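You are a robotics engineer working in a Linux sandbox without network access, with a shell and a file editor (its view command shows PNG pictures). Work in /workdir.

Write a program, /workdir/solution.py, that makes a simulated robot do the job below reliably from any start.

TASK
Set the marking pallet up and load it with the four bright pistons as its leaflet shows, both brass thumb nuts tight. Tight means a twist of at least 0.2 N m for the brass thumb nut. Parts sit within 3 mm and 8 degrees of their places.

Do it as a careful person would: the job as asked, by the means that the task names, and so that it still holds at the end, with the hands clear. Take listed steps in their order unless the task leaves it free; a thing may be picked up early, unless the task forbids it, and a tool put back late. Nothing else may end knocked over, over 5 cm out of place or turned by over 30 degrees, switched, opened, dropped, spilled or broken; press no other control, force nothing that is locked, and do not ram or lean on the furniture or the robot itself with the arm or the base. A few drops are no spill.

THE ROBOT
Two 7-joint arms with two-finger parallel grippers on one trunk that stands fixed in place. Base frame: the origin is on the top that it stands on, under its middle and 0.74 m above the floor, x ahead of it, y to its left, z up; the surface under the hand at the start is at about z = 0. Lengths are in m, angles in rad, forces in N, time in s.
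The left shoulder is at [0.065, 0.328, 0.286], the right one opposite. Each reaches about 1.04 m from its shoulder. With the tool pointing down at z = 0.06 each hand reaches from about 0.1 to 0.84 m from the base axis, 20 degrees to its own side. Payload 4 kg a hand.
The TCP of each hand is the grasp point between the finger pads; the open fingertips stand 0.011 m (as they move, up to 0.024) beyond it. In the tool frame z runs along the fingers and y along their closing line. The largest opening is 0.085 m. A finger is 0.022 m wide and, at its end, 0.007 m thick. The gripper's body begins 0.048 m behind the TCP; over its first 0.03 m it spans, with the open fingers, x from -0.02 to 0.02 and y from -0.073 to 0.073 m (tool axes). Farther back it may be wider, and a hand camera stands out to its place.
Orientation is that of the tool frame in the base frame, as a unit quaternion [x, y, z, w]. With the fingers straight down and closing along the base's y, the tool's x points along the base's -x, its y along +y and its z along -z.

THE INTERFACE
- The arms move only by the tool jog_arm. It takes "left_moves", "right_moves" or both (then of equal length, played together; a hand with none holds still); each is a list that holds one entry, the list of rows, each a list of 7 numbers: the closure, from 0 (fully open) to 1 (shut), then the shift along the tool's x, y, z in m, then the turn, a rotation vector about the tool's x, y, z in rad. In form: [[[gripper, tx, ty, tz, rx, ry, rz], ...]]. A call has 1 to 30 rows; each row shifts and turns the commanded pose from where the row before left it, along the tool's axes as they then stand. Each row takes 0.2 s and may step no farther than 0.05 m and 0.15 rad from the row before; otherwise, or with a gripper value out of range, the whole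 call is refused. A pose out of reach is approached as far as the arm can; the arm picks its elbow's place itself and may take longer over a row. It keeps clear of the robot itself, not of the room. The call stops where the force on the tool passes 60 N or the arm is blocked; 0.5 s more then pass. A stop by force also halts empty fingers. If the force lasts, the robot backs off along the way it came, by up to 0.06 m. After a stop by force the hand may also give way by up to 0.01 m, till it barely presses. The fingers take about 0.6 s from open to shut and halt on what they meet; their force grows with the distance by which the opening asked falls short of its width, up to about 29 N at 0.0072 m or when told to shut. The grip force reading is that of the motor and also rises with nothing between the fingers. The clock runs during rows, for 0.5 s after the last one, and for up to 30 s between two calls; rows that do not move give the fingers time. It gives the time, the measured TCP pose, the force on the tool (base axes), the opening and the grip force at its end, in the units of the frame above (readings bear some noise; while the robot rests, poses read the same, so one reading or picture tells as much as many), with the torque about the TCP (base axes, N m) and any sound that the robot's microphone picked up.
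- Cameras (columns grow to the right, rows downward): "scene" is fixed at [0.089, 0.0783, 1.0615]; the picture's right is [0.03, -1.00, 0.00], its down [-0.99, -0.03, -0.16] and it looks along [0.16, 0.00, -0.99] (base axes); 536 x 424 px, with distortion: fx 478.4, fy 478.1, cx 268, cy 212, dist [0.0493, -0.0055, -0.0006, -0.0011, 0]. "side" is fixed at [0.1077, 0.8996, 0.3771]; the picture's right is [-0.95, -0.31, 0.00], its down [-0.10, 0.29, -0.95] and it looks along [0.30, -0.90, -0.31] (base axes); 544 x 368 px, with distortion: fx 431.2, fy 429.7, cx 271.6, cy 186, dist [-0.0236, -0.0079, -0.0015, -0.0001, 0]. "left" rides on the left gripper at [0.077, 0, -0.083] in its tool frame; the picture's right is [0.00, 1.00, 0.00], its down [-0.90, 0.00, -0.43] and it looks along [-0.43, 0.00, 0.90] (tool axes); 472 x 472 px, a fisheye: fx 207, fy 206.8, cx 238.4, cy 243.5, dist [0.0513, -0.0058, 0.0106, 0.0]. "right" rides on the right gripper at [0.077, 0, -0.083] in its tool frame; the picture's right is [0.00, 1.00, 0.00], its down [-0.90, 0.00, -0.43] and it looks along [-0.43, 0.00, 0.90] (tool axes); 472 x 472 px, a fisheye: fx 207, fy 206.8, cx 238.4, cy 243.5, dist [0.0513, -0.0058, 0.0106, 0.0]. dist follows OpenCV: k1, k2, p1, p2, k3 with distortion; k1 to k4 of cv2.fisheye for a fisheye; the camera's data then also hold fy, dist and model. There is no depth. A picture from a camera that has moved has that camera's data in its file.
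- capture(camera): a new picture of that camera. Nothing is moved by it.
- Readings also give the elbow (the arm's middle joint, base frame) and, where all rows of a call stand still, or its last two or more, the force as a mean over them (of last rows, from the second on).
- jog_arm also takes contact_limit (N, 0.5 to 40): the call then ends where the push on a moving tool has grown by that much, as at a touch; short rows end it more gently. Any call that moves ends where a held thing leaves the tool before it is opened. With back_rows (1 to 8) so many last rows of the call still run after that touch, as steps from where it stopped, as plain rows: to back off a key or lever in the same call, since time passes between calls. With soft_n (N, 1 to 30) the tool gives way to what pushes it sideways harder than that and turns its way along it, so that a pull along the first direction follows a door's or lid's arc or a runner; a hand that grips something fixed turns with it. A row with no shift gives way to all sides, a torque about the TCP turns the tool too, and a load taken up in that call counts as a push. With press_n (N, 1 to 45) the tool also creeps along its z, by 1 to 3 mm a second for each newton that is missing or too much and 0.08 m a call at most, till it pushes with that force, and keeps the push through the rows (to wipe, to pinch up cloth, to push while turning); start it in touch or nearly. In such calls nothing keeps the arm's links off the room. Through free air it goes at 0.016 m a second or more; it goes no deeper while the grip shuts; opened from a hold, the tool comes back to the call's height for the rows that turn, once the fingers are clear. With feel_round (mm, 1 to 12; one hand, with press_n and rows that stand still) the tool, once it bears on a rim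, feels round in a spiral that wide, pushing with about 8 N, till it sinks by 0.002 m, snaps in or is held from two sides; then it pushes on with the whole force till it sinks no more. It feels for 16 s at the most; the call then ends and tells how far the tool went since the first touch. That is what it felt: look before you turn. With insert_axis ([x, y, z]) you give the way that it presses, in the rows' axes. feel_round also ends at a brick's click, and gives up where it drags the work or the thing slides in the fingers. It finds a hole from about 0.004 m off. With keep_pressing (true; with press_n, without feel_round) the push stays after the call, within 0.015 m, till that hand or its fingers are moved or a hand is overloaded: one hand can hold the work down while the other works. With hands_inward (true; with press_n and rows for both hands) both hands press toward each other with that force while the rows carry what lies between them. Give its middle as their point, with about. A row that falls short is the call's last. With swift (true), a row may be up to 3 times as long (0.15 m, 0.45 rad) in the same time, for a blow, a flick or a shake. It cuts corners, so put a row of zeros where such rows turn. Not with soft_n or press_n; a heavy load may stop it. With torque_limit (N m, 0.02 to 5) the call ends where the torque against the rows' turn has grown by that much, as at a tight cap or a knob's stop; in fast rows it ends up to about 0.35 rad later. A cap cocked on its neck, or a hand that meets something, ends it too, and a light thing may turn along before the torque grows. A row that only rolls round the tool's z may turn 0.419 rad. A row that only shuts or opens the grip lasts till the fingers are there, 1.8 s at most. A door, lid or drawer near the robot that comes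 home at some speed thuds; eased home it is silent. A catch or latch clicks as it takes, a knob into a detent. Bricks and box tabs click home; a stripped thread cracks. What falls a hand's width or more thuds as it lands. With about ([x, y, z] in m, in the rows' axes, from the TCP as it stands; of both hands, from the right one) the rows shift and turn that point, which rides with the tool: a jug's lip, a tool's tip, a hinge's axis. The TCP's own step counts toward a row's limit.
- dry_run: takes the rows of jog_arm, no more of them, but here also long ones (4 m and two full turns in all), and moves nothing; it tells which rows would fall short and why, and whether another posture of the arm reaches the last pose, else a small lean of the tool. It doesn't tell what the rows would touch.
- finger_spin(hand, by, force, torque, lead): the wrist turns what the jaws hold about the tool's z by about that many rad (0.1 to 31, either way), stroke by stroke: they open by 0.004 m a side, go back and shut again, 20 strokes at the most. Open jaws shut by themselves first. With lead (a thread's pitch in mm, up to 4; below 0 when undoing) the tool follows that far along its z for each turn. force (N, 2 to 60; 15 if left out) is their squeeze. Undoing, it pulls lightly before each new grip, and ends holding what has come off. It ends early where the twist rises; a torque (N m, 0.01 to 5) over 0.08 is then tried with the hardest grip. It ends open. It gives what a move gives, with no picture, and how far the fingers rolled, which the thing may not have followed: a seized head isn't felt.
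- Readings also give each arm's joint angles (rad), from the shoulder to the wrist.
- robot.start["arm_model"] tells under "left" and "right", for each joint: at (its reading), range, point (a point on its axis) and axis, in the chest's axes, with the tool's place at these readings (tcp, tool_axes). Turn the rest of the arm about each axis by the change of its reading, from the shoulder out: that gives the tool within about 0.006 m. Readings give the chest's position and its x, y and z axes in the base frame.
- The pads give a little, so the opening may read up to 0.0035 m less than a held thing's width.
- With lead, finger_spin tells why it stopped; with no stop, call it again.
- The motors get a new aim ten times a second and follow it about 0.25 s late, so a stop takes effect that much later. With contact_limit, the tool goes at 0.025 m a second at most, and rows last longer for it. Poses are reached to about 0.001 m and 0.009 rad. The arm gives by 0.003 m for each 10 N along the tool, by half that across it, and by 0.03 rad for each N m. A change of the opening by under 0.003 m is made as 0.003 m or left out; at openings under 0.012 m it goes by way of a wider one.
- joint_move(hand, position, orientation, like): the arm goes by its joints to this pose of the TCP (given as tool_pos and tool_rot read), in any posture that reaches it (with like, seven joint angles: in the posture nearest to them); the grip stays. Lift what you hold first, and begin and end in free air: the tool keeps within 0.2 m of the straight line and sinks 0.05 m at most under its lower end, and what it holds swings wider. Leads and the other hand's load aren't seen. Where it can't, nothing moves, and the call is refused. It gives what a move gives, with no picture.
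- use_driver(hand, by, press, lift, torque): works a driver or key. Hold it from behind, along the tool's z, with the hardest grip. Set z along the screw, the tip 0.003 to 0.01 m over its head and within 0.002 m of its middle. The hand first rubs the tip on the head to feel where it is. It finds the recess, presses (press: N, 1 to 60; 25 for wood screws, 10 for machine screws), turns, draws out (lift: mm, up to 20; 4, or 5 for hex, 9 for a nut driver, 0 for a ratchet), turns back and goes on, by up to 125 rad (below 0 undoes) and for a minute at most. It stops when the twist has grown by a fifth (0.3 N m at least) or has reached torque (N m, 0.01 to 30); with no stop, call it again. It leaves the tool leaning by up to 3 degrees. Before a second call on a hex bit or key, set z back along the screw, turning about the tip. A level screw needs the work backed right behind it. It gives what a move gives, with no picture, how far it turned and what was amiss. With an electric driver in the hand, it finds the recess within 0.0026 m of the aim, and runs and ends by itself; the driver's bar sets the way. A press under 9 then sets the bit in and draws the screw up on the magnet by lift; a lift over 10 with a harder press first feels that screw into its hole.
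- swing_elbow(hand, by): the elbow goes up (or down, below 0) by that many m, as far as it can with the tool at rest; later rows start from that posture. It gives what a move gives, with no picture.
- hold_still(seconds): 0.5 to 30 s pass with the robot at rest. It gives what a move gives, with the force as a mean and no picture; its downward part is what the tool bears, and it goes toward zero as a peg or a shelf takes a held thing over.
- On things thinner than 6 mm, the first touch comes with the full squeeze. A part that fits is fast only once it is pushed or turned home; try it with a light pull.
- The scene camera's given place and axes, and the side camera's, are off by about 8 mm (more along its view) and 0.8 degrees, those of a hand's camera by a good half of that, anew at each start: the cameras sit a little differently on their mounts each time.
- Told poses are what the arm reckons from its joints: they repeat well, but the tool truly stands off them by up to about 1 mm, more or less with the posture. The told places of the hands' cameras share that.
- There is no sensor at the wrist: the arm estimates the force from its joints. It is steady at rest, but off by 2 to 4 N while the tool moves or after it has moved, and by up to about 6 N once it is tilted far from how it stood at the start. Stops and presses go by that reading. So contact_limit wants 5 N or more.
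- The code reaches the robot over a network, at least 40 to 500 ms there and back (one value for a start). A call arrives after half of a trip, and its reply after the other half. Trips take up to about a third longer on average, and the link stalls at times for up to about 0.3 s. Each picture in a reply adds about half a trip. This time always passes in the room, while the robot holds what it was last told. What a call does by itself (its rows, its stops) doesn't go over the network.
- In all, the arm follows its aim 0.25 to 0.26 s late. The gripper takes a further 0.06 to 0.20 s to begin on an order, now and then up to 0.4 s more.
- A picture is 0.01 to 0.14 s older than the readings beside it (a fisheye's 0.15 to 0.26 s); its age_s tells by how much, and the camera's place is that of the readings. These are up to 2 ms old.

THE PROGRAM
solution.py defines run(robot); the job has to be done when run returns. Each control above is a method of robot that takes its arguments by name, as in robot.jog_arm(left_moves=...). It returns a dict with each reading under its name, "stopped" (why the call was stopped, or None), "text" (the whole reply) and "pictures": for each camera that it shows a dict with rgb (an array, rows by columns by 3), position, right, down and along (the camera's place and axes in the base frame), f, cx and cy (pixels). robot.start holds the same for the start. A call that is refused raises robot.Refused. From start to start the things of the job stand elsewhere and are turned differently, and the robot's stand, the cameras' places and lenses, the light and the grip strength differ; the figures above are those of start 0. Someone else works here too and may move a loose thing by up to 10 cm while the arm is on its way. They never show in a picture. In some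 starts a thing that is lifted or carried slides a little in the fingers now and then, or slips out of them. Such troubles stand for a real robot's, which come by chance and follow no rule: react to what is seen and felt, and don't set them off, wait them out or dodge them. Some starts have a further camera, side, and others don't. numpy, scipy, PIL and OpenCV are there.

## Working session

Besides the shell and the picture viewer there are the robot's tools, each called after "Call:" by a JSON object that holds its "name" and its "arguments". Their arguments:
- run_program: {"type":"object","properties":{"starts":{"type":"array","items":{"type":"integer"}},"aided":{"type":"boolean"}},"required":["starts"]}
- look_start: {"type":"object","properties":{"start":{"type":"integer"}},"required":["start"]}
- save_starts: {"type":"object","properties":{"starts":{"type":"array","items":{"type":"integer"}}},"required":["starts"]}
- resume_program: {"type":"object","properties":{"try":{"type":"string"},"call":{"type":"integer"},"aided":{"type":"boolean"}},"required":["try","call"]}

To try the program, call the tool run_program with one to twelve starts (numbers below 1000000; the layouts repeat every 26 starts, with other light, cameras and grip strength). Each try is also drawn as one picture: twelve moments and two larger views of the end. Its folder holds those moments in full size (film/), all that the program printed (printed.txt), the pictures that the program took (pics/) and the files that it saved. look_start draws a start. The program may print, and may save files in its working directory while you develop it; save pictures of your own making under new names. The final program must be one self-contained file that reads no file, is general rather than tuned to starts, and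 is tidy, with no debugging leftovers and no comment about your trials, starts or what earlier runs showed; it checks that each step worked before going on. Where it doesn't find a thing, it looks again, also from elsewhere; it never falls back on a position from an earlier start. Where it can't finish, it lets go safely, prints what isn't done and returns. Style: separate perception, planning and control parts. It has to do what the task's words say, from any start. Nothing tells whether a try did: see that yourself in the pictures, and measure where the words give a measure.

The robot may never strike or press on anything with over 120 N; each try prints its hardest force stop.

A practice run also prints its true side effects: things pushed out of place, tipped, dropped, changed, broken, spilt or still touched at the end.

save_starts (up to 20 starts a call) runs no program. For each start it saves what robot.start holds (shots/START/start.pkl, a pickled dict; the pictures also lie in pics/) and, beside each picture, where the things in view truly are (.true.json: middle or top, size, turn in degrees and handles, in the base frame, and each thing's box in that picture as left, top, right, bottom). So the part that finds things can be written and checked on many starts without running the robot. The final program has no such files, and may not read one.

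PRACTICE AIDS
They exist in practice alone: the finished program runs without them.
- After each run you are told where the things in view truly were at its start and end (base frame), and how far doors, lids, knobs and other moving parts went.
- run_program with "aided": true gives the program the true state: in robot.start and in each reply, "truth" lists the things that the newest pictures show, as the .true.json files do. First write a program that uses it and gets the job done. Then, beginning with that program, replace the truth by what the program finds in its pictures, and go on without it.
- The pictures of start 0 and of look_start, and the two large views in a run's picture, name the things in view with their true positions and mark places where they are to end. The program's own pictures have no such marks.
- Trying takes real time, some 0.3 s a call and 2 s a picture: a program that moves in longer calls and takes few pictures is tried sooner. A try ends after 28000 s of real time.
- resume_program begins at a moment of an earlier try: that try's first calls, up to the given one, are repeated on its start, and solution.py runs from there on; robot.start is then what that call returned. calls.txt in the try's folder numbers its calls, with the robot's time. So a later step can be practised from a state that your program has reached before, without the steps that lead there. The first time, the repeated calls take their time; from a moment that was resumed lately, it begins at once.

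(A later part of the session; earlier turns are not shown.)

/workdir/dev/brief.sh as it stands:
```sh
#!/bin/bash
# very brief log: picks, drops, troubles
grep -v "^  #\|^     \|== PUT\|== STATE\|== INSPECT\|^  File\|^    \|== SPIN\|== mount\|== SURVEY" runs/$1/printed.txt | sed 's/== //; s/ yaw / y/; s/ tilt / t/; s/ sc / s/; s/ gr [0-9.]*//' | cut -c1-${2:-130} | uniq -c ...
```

```bash
cd /workdir && for s in 90 93; do echo "--- $s"; bash dev/brief.sh 035_start$s 125 | sed 's/ left cost/ c/; s/PICK //; s/ pitch / p/; s/ grip / g/' | uniq -c | cut -c7- | head -150 | grep -v "slipped out" ; done | head -230
```

```text
--- 90
1 blue spigot (275.1 513.9 20.0) y-0.3 t0.0 s0.90 S c 0.7 p0 g0 goal 1.3s
1 DROP blue spigot (277.8 500.0 119.5) y1.4 t2.0
1 blue spigot (109.1 501.3 9.5) y-138.4 t0.3 s0.90 L c 2.3 p22 g0 goal 2.1s
1 blue spigot (280.0 490.0 32.9) y-1.1 t17.0 s0.89 L c 4.0 p30 g0 goal 1.9s
1 red spigot (137.7 275.7 11.1) y-1.9 t11.9 s0.78 L c 3.9 p22 g0 goal 4.4s
1 DROP red spigot (145.9 275.4 103.6) y-10.6 t14.1
1 red spigot (318.8 665.1 10.6) y8.6 t30.8 s0.72 L c 2.3 p0 g0 goal 1.7s
1       2 found no way to bring the red spigot to its place
1 red spigot (220.7 -219.8 37.9) y-123.8 t30.6 s0.66 L c 4.5 p15 g1 goal 1.9s
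1 the red spigot is not where it was seen
1 red spigot (159.5 336.4 25.7) y0.8 t136.2 s0.89 L c 16.6 p90 g10 STAGE60 22.8s
1 the fingers did not shut on the red spigot
1 red spigot (159.2 336.8 25.2) y2.5 t136.2 s0.83 L c 16.6 p90 g10 STAGE60 22.1s
1 the red spigot is not where it was seen
1 red spigot (158.9 325.1 23.6) y0.8 t135.0 s0.79 L c 18.1 p90 g3 STAGE60 18.4s
1 red spigot (525.6 673.5 12.4) y-137.7 t21.6 s0.79 L c 2.5 p15 g0 goal 2.6s
1 the red spigot is not where it was seen
1 red spigot (528.5 677.0 9.8) y-136.6 t29.7 s0.79 L c 2.3 p22 g0 goal 1.2s
1 index pin (55.3 656.8 16.0) y0.0 t0.0 s1.07 S c 2.0 p15 g0 goal 4.9s
1 DROP index pin (74.5 633.1 118.8) y-1.0 t2.8
1 index pin (144.3 617.0 16.0) y-1.5 t0.0 s1.02 S c 0.7 p0 g0 goal 1.0s
1 index pin (446.6 343.2 16.0) y0.8 t0.0 s1.01 S c 0.5 p0 g0 goal 0.4s
1 DROP index pin (402.2 320.0 106.9) y-6.8 t4.8
1 index pin (401.2 321.6 34.0) y-0.0 t0.0 s0.87 S c 0.6 p0 g0 goal 0.5s
1 index pin (267.9 667.3 16.0) y0.6 t0.0 s0.98 S c 2.1 p15 g0 goal 4.7s
1 index pin (77.5 632.6 16.0) y-0.1 t0.0 s0.94 S c 2.0 p15 g0 goal 5.5s
1 wide piston (146.6 155.9 0.0) y26.2 t0.0 s1.09 S bore 4.0 c 1.0 p15 g0 goal 1.9s
1 DROP wide piston (173.5 167.5 118.9) y29.1 t3.5
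1 wide piston (222.1 26.0 -0.0) y22.0 t0.0 s0.97 S bore 2.5 c 0.6 p8 g0 goal 0.7s
1 wide piston (298.9 112.9 25.7) y144.0 t90.0 s0.86 S bore 0.0 c 7.9 p60 g0 STAGE0 10.9s
1 wide piston (261.5 29.3 -1.4) y-100.3 t0.3 s0.99 S bore 1.0 c 0.7 p15 g0 goal 0.8s
1 narrow piston (136.5 58.4 -0.0) y-10.1 t0.0 s1.05 S bore 7.7 c 1.1 p8 g0 goal 2.3s
1 the fingers did not shut on the narrow piston
1 narrow piston (135.9 58.4 -0.0) y-10.2 t0.0 s1.05 S bore 4.7 c 1.0 p8 g0 goal 1.4s
1 the narrow piston is not where it was seen
1 narrow piston (237.2 117.9 0.0) y7.9 t0.0 s0.91 S bore 4.7 c 1.6 p8 g0 goal 2.5s
1 DROP narrow piston (248.1 153.0 109.7) y9.0 t3.1
1 narrow piston (193.1 88.4 0.0) y-8.2 t0.0 s1.07 S bore 0.6 c 0.4 p8 g0 goal 0.5s
1       4 found no narrow piston
1 narrow piston (211.0 -120.1 0.0) y-15.1 t0.0 s0.56 S bore 0.7 c 0.7 p15 g0 goal 1.0s
1 what was taken for a narrow piston does not look like one from near
1 GIVE UP narrow piston
1 key (409.8 494.3 20.0) y92.1 t0.0 s0.99 S c 4.2 p30 g0 goal 3.1s
1 DROP key (406.8 485.9 112.2) y88.5 t6.0
1 key (487.6 359.5 3.0) y-81.8 t90.0 s0.97 S c 21.3 p72 g1 STAGE0 4.4s
1 key (439.9 -89.2 -0.4) y-0.7 t0.2 s0.94 S c 4.1 p30 g0 goal 3.4s
1 spacer sleeve (388.4 621.8 20.0) y-0.2 t0.0 s1.01 S c 0.3 p8 g0 goal 1.2s
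1 DROP spacer sleeve (371.0 575.7 102.2) y1.0 t6.6
1 spacer sleeve (388.4 573.7 20.0) y1.1 t0.0 s1.10 S c 0.3 p8 g0 goal 0.7s
1 spacer sleeve (308.5 553.4 28.8) y112.7 t90.0 s1.03 S c 5.5 p50 g0 goal 1.7s
1 index pin (389.3 342.9 24.9) y-120.9 t11.0 s0.95 L c 1.8 p8 g0 goal 2.0s
1 spacer sleeve (424.4 239.6 8.8) y178.5 t90.0 s0.79 S c 14.2 p90 g2 STAGE90 50.8s
1 spacer sleeve (262.1 11.2 8.8) y135.0 t89.9 s0.94 L c 5.0 p50 g0 goal 0.9s
1 mask plate (407.3 71.8 -0.0) y90.1 t0.0 s0.85 S c 0.8 p0 g0 goal 0.9s
1 DROP mask plate (401.1 73.7 103.2) y92.0 t4.3
1 mask plate (401.1 73.2 0.0) y93.0 t0.0 s0.89 S c 0.7 p0 g0 goal 0.2s
1 thumb nut (436.0 621.6 20.0) y-3.6 t0.0 s1.03 S c 0.8 p0 g0 goal 1.2s
1 DROP thumb nut (419.9 581.7 116.7) y-3.4 t4.1
1 thumb nut (438.5 561.8 20.0) y1.1 t0.0 s0.83 S c 0.9 p0 g0 goal 0.8s
1 thumb nut (419.9 109.5 -0.3) y-42.0 t0.2 s0.93 S c 0.5 p0 g0 goal 0.5s
1 DROP thumb nut (415.7 99.9 103.1) y-41.6 t8.5
1 thumb nut (390.1 -5.5 17.0) y-90.0 t180.0 s0.86 S c 13.5 p122 g0 STAGE90 39.4s
1 thumb nut (426.1 576.6 24.9) y-151.2 t45.0 s0.82 S c 3.2 p22 g0 goal 4.8s
1 the thumb nut is not where it was seen
1 thumb nut (425.9 577.4 20.0) y-0.1 t0.0 s0.89 S c 0.8 p0 g0 goal 0.7s
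1      12 a thumb nut is not tight yet
1 GIVE UP thumb nut
1 The pallet is set up and loaded; both nuts are tight.
1 real 4556 s cpu 1382 s calls 2114
--- 93
1 blue spigot (104.6 444.8 10.2) y-161.8 t0.9 s0.95 L c 4.4 p22 g0 goal 3.7s
1 DROP blue spigot (120.7 444.1 122.2) y-165.4 t4.2
1 blue spigot (122.0 676.8 11.3) y-67.4 t8.1 s0.90 L c 1.0 p8 g0 goal 0.3s
1 blue spigot (138.1 410.1 10.3) y-178.4 t0.4 s0.90 L c 5.1 p30 g0 goal 2.1s
1 red spigot (559.9 632.0 10.8) y120.9 t12.6 s0.90 L c 1.0 p0 g0 goal 1.7s
1 DROP red spigot (551.0 625.1 111.8) y123.2 t10.3
1 red spigot (274.3 706.3 12.5) y-102.8 t37.2 s0.78 L c 1.6 p8 g0 goal 0.3s
1 red spigot (530.2 597.7 18.2) y-16.0 t24.2 s0.66 L c 1.9 p22 g0 goal 0.2s
1 the red spigot is not where it was seen
1 red spigot (533.4 601.5 26.3) y166.1 t135.4 s0.83 L c 26.4 p155 g9 STAGE135 27.8s
1 red spigot (287.1 56.9 27.5) y-71.9 t138.6 s0.87 L c 15.0 p110 g10 STAGE60 14.8s
1 red spigot (312.9 75.4 10.6) y144.8 t10.9 s0.84 L c 0.6 p0 g0 goal 0.2s
1 index pin (401.2 481.6 16.0) y0.9 t0.0 s1.11 S c 0.6 p0 g0 goal 1.0s
1 DROP index pin (410.4 448.1 139.2) y-2.6 t3.3
1 index pin (263.0 316.6 16.0) y2.4 t0.0 s1.10 S c 1.5 p15 g0 goal 3.7s
1 index pin (243.2 453.4 16.0) y0.8 t0.0 s1.06 S c 1.0 p8 g0 goal 1.6s
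1 DROP index pin (275.4 428.0 137.1) y-3.1 t7.1
1 index pin (380.8 720.2 16.0) y-0.8 t0.0 s0.97 S c 0.7 p0 g0 goal 0.9s
1       5 found no way to bring the index pin to its place
1 index pin (407.8 464.3 6.8) y-53.5 t86.4 s0.79 L c 16.7 p90 g1 STAGE86 36.3s
1 the index pin is not where it was seen
1      12 found no way to bring the index pin to its place
1 GIVE UP index pin
1 wide piston (159.9 146.3 -0.0) y-82.3 t0.0 s1.00 S bore 3.0 c 1.2 p15 g0 goal 2.7s
1 wide piston (270.9 166.5 -0.0) y-7.9 t0.0 s1.05 S bore 8.6 c 0.4 p8 g0 goal 0.5s
1 DROP wide piston (267.8 175.3 107.5) y-12.7 t2.4
1 wide piston (14.8 234.5 25.7) y33.6 t90.0 s0.92 S bore 0.0 c 6.1 p50 g0 STAGE0 6.9s
1 wide piston (166.8 98.1 -0.0) y-80.3 t0.0 s0.88 S bore 1.9 c 1.0 p8 g0 goal 1.3s
1 wide piston (280.5 130.5 -0.5) y112.2 t0.5 s0.97 S bore 1.3 c 0.4 p8 g0 goal 0.5s
1 narrow piston (196.0 325.4 -0.0) y59.8 t0.0 s1.09 S bore 5.6 c 1.8 p30 g0 goal 1.5s
1 DROP narrow piston (235.6 335.0 109.3) y63.2 t4.2
1 narrow piston (152.1 28.5 0.0) y-34.0 t0.0 s0.98 S bore 4.3 c 0.7 p0 g0 goal 0.7s
1 narrow piston (245.8 420.6 0.0) y10.2 t0.0 s0.96 S bore 0.7 c 1.7 p15 g0 goal 2.9s
1 key (460.4 543.3 20.0) y89.4 t0.0 s0.93 S c 0.3 p0 g0 goal 0.9s
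1 DROP key (451.9 505.4 97.8) y92.3 t6.3
1      14 found no way to bring the key to its place
1 GIVE UP key
1 spacer sleeve (438.7 670.1 20.0) y0.5 t0.0 s0.91 S c 0.3 p0 g0 goal 1.1s
1 DROP spacer sleeve (433.7 631.9 108.6) y5.8 t5.6
1 spacer sleeve (438.5 622.2 20.0) y1.7 t0.0 s1.11 S c 0.1 p0 g0 goal 0.6s
1 spacer sleeve (423.6 634.7 28.8) y-161.5 t90.0 s0.98 S c 5.8 p40 g0 goal 1.4s
1 mask plate (428.5 100.1 0.0) y92.9 t0.0 s0.90 S c 0.4 p0 g0 goal 0.8s
1 DROP mask plate (418.2 135.8 108.7) y94.1 t3.8
1 mask plate (416.6 134.6 0.0) y93.8 t0.0 s0.88 S c 0.3 p0 g0 goal 0.2s
1 thumb nut (486.3 670.2 20.0) y2.2 t0.0 s1.03 S c 0.6 p0 g0 goal 0.9s
1 DROP thumb nut (473.9 639.4 84.9) y2.9 t4.7
1 thumb nut (486.5 614.2 20.0) y-1.3 t0.0 s0.99 S c 0.6 p0 g0 goal 0.4s
1 TWIST 0.410
1 thumb nut (475.3 639.3 20.0) y0.4 t0.0 s0.75 S c 1.0 p0 g0 goal 1.0s
1 DROP thumb nut (477.3 641.8 110.5) y-4.4 t4.6
1 thumb nut (478.6 643.7 20.0) y0.0 t0.0 s0.90 S c 0.8 p0 g0 goal 0.7s
1 TWIST 0.440
1 The pallet is set up and loaded; both nuts are tight.
1 real 3025 s cpu 1123 s calls 1083
```

```bash
cd /workdir && wc -l src/*.py && cat src/90_job.py
```

```text
    18 src/00_head.py
   101 src/10_geometry.py
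   160 src/15_solid.py
    95 src/20_chain.py
    47 src/25_hand.py
   211 src/30_parts.py
   138 src/40_camera.py
   141 src/45_fit.py
    14 src/47_calibrate.py
   121 src/50_layout.py
   216 src/55_detect.py
    60 src/56_ground.py
   425 src/58_scene.py
   129 src/60_space.py
   327 src/65_planner.py
   152 src/70_arm.py
   163 src/75_scout.py
   340 src/80_handler.py
    79 src/90_job.py
  2937 total
# ======================================================================================
# Control: the job
# ======================================================================================


class Job:
    """Works through the leaflet's steps in their order."""

    def __init__(self, robot):
        self.scout = Scout(robot)
        self.handler, self.scene = Handler(self.scout), self.scout.scene

    def find(self, kind):
        """The loose parts of a kind, the surest first; looks round where something may have changed."""
        scene, scout = self.scene, self.scout
        changed, scene.changed = scene.changed, None
        if changed is not None and norm(changed[:2] - scene.pallet[:2, 3]) < 0.2:
            scout.inspect()
        if scene.missing(kind):
            scene.ground.searched[:] = False
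            if changed is not None:
                scout.look_at(changed, 0.22)
            scout.search([kind], scene.middle() if changed is None else changed)
        parts = [part for part in scene.loose(kind) if part.trusted or part.score > LIKELY and not part.fallen]
        return sorted(parts, key=lambda part: (not part.trusted, part not in scene.strays(), -part.score))

    def advance(self, kind):
        """Brings one more part of a kind to its place, or nearer to it."""
        parts = self.find(kind)
        if self.scene.next_kind() is not kind:
            return
        if not parts:
            raise Trouble(f"found no {kind.name}")
        part = parts[0]
        if kind in PISTONS:
            self.scout.find_bore(part)
        if self.scene.stud_under(part) is not None:
            self.handler.tighten(part)
        elif part in self.scene.loose(kind):
            self.handler.put(self.handler.take(part))

    def work(self):
        """Each step gets some spare tries, and the pallet is inspected before the next one begins."""
        tries = {kind: 12 + 2 * len(kind.goals) for kind in STEPS}
        while (kind := self.scene.next_kind()) and tries[kind]:
            tries[kind] -= 1
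            try:
                self.advance(kind)
                if not self.scene.open_goals(kind):
                    self.scout.inspect()
            except Trouble as trouble:
                print(trouble)
                self.free_hands()

    def free_hands(self):
        for arm in self.scout.rig.arms:
            if arm.kind:
                with contextlib.suppress(Trouble):
                    self.handler.put_aside(arm)

    def finish(self):
        """Lets go, takes the hands away and reports."""
        self.free_hands()
        for arm in self.scout.rig.arms:
            if arm.rest is not None:
                with contextlib.suppress(Trouble):
                    self.scout.park(arm)
        undone = [f"{len(goals)} x {kind.name}" for kind in STEPS if (goals := self.scene.open_goals(kind))]
        print("Not done: " + ", ".join(undone) if undone else "The pallet is set up and loaded; both nuts are tight.")


def run(robot):
    job = Job(robot)
    try:
        job.scout.survey()
        job.work()
    except Trouble as trouble:
        print(trouble)
    job.finish()
```

```bash
cd /workdir && cat src/80_handler.py
```

```text
# ======================================================================================
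# Control: taking and putting parts
# ======================================================================================


class Handler:
    """Takes parts and puts them down, and checks each move by sight and by feel."""

    def __init__(self, scout):
        self.scout, self.rig, self.scene = scout, scout.rig, scout.scene
        self.shunned = []

    # ---- where a part can go ----

    def place_targets(self, part):
        """The open places for a part on which no other part lies."""
        kind, strays = part.kind, joined(other.solid for other in self.scene.strays() if other is not part)
        targets = [place_target(kind, self.scene.pallet, goal) for goal in self.scene.open_goals(kind)]
        return [t for t in targets if strays.distance(apply(t.frames[0], kind.model.hull)).min() > 0]

    def bench_targets(self, part, stance):
        spots = spare_spots(self.scene, part, [arm.chain for arm in self.rig.arms], self.rig.stand)
        return bench_targets(part.kind, spots, stance)

    def stopovers(self, part, stance, onward):
        """Ways of putting a part on the bench in a stance, by the cost of going on to one of some targets."""
        targets = self.bench_targets(part, stance)
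        if np.isclose(stance[2, 2], math.cos(math.radians(TIPPING))):
            return [Target(target.frames, cost=3 * REGRASP) for target in targets]
        for arm in self.rig.arms if targets else ():
            planner, extra = self.scout.planner(arm, part), REGRASP + ARM_CHANGE * (arm is not self.scout.arm)
            grasps = planner.grasps_for(Part(part.kind, targets[0].frames[0], STEADY), onward)
            for target in targets:
                station = planner.picking(Part(part.kind, target.frames[0], STEADY), onward, grasps,
                                          limit=min(target.cost, min(t.cost for t in targets) + AWKWARD) - extra)
                target.cost = station.cost + extra if station else target.cost
        return sorted(targets, key=lambda target: target.cost)

    def best_way(self, part, targets, best=None):
        """The cost, arm and grasp that bring a part to one of some targets, unless a better way is known."""
        for arm in sorted(self.rig.arms, key=lambda arm: arm is not self.scout.arm) if targets else ():
            extra = ARM_CHANGE * (arm is not self.scout.arm)
            station = self.scout.planner(arm, part).picking(
                part, targets, reachable_grasps(part), self.shunned, best[0] - extra if best else np.inf)
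            best = (station.cost + extra, arm, station, targets) if station else best
        return best

    def choose(self, part):
        """How to take a part: to its place if that can well be done, else to where it can be gripped anew.

        A fallen part may have to be put down several times: in the open, and then more nearly upright.
        A fallen piston is always stood up first, so that its bore can be found.
        """
        targets = self.place_targets(part)
        way = None if part.fallen and part.kind in PISTONS else self.best_way(part, targets)
        for i, stance in enumerate(stances(part) if targets else ()):
            if not way or way[0] > (UNTRIED if i else AWKWARD):
                stopovers = self.stopovers(part, stance, targets)
                way, targets = self.best_way(part, stopovers, way), targets + stopovers[:16]
        if not way:
            self.scene.parts.remove(part)
            self.scene.expect_change(self.scene.pallet[:3, 3], part.kind)
            self.scout.look_at(part.middle, 0.17)
            raise Trouble(f"found no way to bring the {part.kind.name} to its place")
        return way[1:]

    # ---- taking ----

    def track(self, arm, part, planned, station, at_hand=False):
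        """Looks at a part again, and gives the station's pose moved along with it.

        Between the fingers it can be hard to make out; unless it shows elsewhere, they are left to feel for it.
        """
        kind = planned.kind
        self.scene.update(self.rig.look(arm), part, FAIR if at_hand else np.inf)
        if at_hand and part not in self.scene.parts and self.scene.missing(kind):
            self.scene.parts.append(part)
        if part.goal is not None:
            raise Trouble(f"the {kind.name} is in its place already")
        distance, angle = kind.mismatch(part.frame, planned.frame, kind.is_round and part.fallen)
        if part not in self.scene.parts or part.kind is not kind or distance > 0.007 or angle > 0.3:
            self.scene.expect_change(planned.middle, kind)
            raise Trouble(f"the {kind.name} is not where it was seen")
        return kind.twin(part.frame, planned.frame, kind.is_round) @ inverse(planned.frame) @ station.tool

    def grip(self, arm, part, planned, station, tool):
        """Brings the fingers round a part and shuts them."""
        kind, grip = part.kind, station.grip
        stopped = arm.jog(tool, step=0.005, pause=1, contact_limit=9)
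        if stopped and gap(arm.tool, tool)[0] > 0.003:
            raise Trouble(f"the fingers met something on their way to the {kind.name}")
        tool = self.track(arm, part, planned, station, at_hand=True)
        if gap(tool, arm.aim)[0] > MM or gap(tool, arm.aim)[1] > 0.03:
            arm.jog(tool, step=0.003, contact_limit=9)
        hold = squared(grip, inverse(arm.tool) @ part.frame)
        arm.set_opening(0)
        if abs(arm.opening - grip.width) > 0.004:
            self.scene.expect_change(part.middle, kind)
            part.since = self.scene.epoch
            arm.set_opening(max(arm.opening, grip.width) + PLAY)
            raise Trouble(f"the fingers did not shut on the {kind.name}")
        self.scene.parts.remove(part)
        arm.kind, arm.grip, arm.hold, arm.gripped = kind, grip, hold, hold

    def take(self, part):
        """Takes a part and lifts it; gives the targets at which it can be put."""
        planned = copy.copy(part)
        arm, station, targets = self.choose(part)
        self.scout.employ(arm)
        self.shunned.append(station.tool)
        if not self.scout.reach(arm, station.entry):
            self.shunned += [station.tool] * 3
            raise Trouble(f"found no way for the arm to the {part.kind.name}")
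        arm.set_opening(self.scout.planner(arm, part).widest_opening(station.grip.width, station.tool))
        tool = self.track(arm, part, planned, station)
        if not part.trusted:
            raise Trouble(f"what was taken for a {part.kind.name} does not look like one from near")
        hover = tool @ pose(-HOVER * Z)
        arm.jog(hover)
        try:
            self.grip(arm, part, planned, station, tool)
        except Trouble:
            arm.jog(hover)
            raise
        self.shunned.clear()
        lift = max(least_lift(arm.kind), carry_lift(arm.kind, part.frame))
        if arm.chain.refine(arm.posture, shifted(arm.aim, (lift + 0.02) * Z), 8)[1] > MM:
            lift = least_lift(arm.kind)
        arm.rise(lift, step=0.015)
        self.scout.check_load(arm)
        return targets

    # ---- putting ----

    def measure_hold(self, arm):
        """Looks at the held part and the pallet in one picture."""
        self.scout.check_load(arm)
        view = self.rig.look(arm)
        fit = self.scene.find_held(view, arm.kind, arm.tool, arm.hold, arm.gripped, apply(arm.gripped, arm.grip.centre))
        if fit.support > 0.4:
            arm.hold = fit.frame
        view.blockers += arm.load().moved(arm.tool).grown(MM)
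        self.scene.follow_pallet(view)
        return view

    def seat_pose(self, arm, station):
        """The tool's pose that has the held part at its target."""
        frame = station.tool @ station.hold
        if station.target.goal is not None:
            frame = arm.kind.twin(self.scene.pallet @ station.target.goal, frame)
        return frame @ inverse(arm.hold)

    def descend(self, arm, seat):
        """Lets the held part straight down till it bears; gives how far over its seat that is."""
        arm.rise(seat[2, 3] - 0.002 - arm.aim[2, 3], step=0.003, contact_limit=8)
        self.scout.check_load(arm)
        return arm.tool[2, 3] - seat[2, 3]

    def lower(self, arm, seat):
        """Lets the held part down, feeling for the way in where it catches; tells whether it got near enough.

        The mask plate can catch on the studs' shoulders just over its place, so less slack lets it off at first.
        """
        arm.jog(shifted(seat, (arm.kind.entry - arm.kind.proud + 0.002) * Z))
        for attempt in range(3):
            if attempt:
                arm.feel_for_hole(10, 0.003)
            slack = 0.0025 if arm.kind in PISTONS else 0.0015 if arm.kind is MASK and attempt < 2 else 0.005
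            if self.descend(arm, seat) < slack:
                return True
        return False

    def peck(self, arm, seat, rim, offset, axes):
        """Lets the held pin down at the likeliest spot still untried, till its tip is past a rim.

        The rim's height and the offset round which the spots lie, along some axes, count from the seat.
        """
        spots = np.array(list(itertools.product(np.linspace(-4, 4, 21) * MM, repeat=len(axes)))) @ axes
        odds, height = np.exp(-0.5 * (norm(spots) / 0.0015) ** 2), arm.tool[2, 3] - seat[2, 3]
        for _ in range(4 * len(axes) + 1):
            if height > rim - 0.003:
                hover = min(height + 0.002, rim + 0.007)
                arm.jog(shifted(seat, offset + spots[np.argmax(odds)] + hover * Z), step=0.003)
                height = self.descend(arm, seat)
                odds *= ramp(norm((offset + spots - (arm.tool - seat)[:3, 3])[:, :2]), 0.001, 0.003)
        return height <= rim - 0.003

    def thread_pin(self, arm, seat, goal):
        """Finds the hole in the tab, then swings the tab till the pin finds the pallet's hole too.

        Feeling round under load would swing the pin between the pads, so it is lifted between tries.
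        """
        offset = self.scene.tab_offset(goal)
        offset *= norm(offset) > 0.8 * MM
        if not self.peck(arm, seat, PIN.entry, offset, [X, Y]):
            return False
        over_hole = (arm.aim - seat)[:3, 3] * [1, 1, 0] - offset
        return (self.peck(arm, seat, PIN.entry - TAB_HEIGHT * MM, over_hole, [self.scene.pallet[:3, 0]])
                and (arm.tool[2, 3] - seat[2, 3] < 0.003 or self.descend(arm, seat) < 0.005))

    def insert(self, arm, station):
        """Lines the held part up over its target by sight and lets it down; tells whether it got there."""
        kind, goal = arm.kind, station.target.goal
        entry = 0.0 if goal is None else kind.entry
        seat = self.seat_pose(arm, station)
        arm.jog(shifted(seat, (arm.aim[2, 3] - seat[2, 3]) * Z))
        arm.jog(shifted(seat, (entry + 0.007) * Z), step=0.005, pause=1, contact_limit=12)
        view = self.measure_hold(arm)
        seat = self.seat_pose(arm, station)
        if gap(arm.tool, shifted(seat, (entry + 0.007) * Z))[0] > 0.012:
            return False
        if goal is None:
            return self.descend(arm, shifted(seat, -0.004 * Z)) < 0.012
        if kind is PIN:
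            self.scene.follow_tab(view, goal)
            return self.thread_pin(arm, seat, goal)
        return self.lower(arm, shifted(seat, kind.proud * Z))

    def bring(self, arm, targets):
        """Carries the held part to one of some targets; gives the station if it's ready to be let go there."""
        shunned = []
        for _ in range(4):
            station = targets and self.scout.planner(arm).placing(arm.kind, arm.grip, arm.hold, targets, shunned)
            if not station:
                break
            if not self.scout.reach(arm, station.entry):
                shunned.append(station.tool)
                continue
            arm.play([np.zeros(6)])
            self.measure_hold(arm)
            seat = self.seat_pose(arm, station)
            targets = [t if t.goal is None else place_target(arm.kind, self.scene.pallet, t.goal) for t in targets]
            if gap(seat, station.tool)[0] > 0.02 or gap(seat, station.tool)[1] > 0.2:
                continue
            height = arm.aim[2, 3]
            if self.insert(arm, station):
                return station
            arm.rise(max(0.0, height - arm.aim[2, 3]), step=0.012)
            targets = [t for t in targets if t.goal is not None or not t.shares_spot(station.target)]
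        return None

    def draw_back(self, arm, width):
        """Opens the fingers, lifts them clear and gives a picture of what they held."""
        arm.set_opening(max(arm.opening, width + PLAY))
        arm.rise(0.05, step=0.012, pause=1)
        return self.rig.look(arm)

    def let_go(self, arm, station):
        """Releases the held part, and looks whether it stays where it was put.

        A pin that lies on its tab looks much like one that stands in it, so in doubt it is identified afresh.
        """
        scene, kind, goal, frame = self.scene, arm.kind, station.target.goal, arm.tool @ arm.hold
        if goal is not None:
            frame = shifted(kind.twin(scene.pallet @ goal, frame, kind.symmetry == 1), kind.proud * Z)
        arm.kind = None
        view = self.draw_back(arm, arm.grip.width)
        part = scene.find_seated(view, kind, frame)
        scene.parts.append(part)
        if kind is PIN and goal is not None:
            scene.follow_tab(view, goal)
        if kind is not PIN or part.score > 0.7:
            scene.notice_seated(part)
        if part.goal is not None or part.score > SURE and scene.stud_under(part) is not None:
            scene.follow_pallet(view)
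        else:
            scene.expect_change(frame[:3, 3], kind)
            scene.update(view, part)
        arm.rise(max(0.0, arm.chain.tool(station.entry)[2, 3] - arm.aim[2, 3]))

    def put(self, targets):
        """Puts the held part at one of some targets, or failing that on the bench."""
        arm = self.scout.arm
        station = self.bring(arm, targets)
        if station is None:
            self.put_aside(arm)
        else:
            self.let_go(arm, station)

    def put_aside(self, arm):
        """Puts the held part on a free spot of the bench, or failing that right where it is."""
        part = Part(arm.kind, arm.tool @ arm.hold, LEANING)
        tries = (self.bring(arm, self.bench_targets(part, stance)) for stance in stances(part))
        station = next(filter(None, tries), None)
        if station is None:
            arm.rise(-apply(arm.tool, arm.balls()[:, :3])[:, 2].min(), step=0.004, contact_limit=8)
            station = Station(arm.tool, arm.posture, 0.0, Target(None), arm.grip, arm.hold)
        self.let_go(arm, station)

    # ---- the thumb nuts ----

    def felt_twist(self, arm):
        """Turns a nut a little with the hardest grip; its twist is what the wrist loses on letting go."""
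        arm.set_opening(0)
        arm.jog(arm.aim @ flat_pose(0, 0, 0, 0.1))
        gripped = arm.torque[2]
        arm.set_opening(NUT.width + PLAY)
        return gripped - arm.torque[2]

    def screw_down(self, arm, tool):
        """Spins a nut down its stud and tightens it; tells whether it is felt to be tight.

        A leaning hand wanders off the nut as it spins, so it is set back on it more often.
        """
        stint = 15.0 if np.pi - tilt_of(tool) < 0.02 else 5.0
        for spun in np.arange(0, 80, stint):
            height = max(NUT.proud - spun / (2 * np.pi) * THREAD_PITCH * MM, MM)
            aim = shifted(tool @ flat_pose(0, 0, 0, yaw_of(inverse(tool) @ arm.aim)), height * Z)
            arm.set_opening(NUT.width + 2 * PLAY)
            if arm.jog(aim, step=0.005, contact_limit=9) and gap(arm.tool, aim)[0] > 0.004:
                return False
            if arm.spin(stint, 1.6 * TIGHT, THREAD_PITCH):
                arm.make_room_to_roll(0.9)
                twists = []
                while len(twists) < 8 and max(twists, default=0) < 1.25 * TIGHT:
                    twists.append(self.felt_twist(arm))
                if max(twists) > TIGHT:
                    return True
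        return False

    def tighten(self, nut):
        """Tightens a nut that sits on its stud; it counts once it is felt to be tight and seen to be down."""
        scene, seat = self.scene, self.scene.pallet @ self.scene.stud_under(nut)
        ways = [(arm, self.scout.planner(arm, nut).spinning(seat)) for arm in self.rig.arms]
        arm, station = min(((arm, station) for arm, station in ways if station), default=(None, None),
                           key=lambda way: way[1].cost + ARM_CHANGE * (way[0] is not self.scout.arm))
        if station is None:
            raise Trouble("found no way to turn the thumb nut")
        self.scout.employ(arm)
        self.scout.go(arm, station.entry)
        tight = self.screw_down(arm, station.tool)
        view = self.draw_back(arm, NUT.width + PLAY)
        seen = scene.find_seated(view, NUT, seat, nut)
        if tight:
            scene.claim_goal(seen)
        if seen.goal is None:
            scene.expect_change(seat[:3, 3], NUT)
            scene.update(view, nut)
            raise Trouble("a thumb nut is not tight yet")
        vars(nut).update(vars(seen))
```

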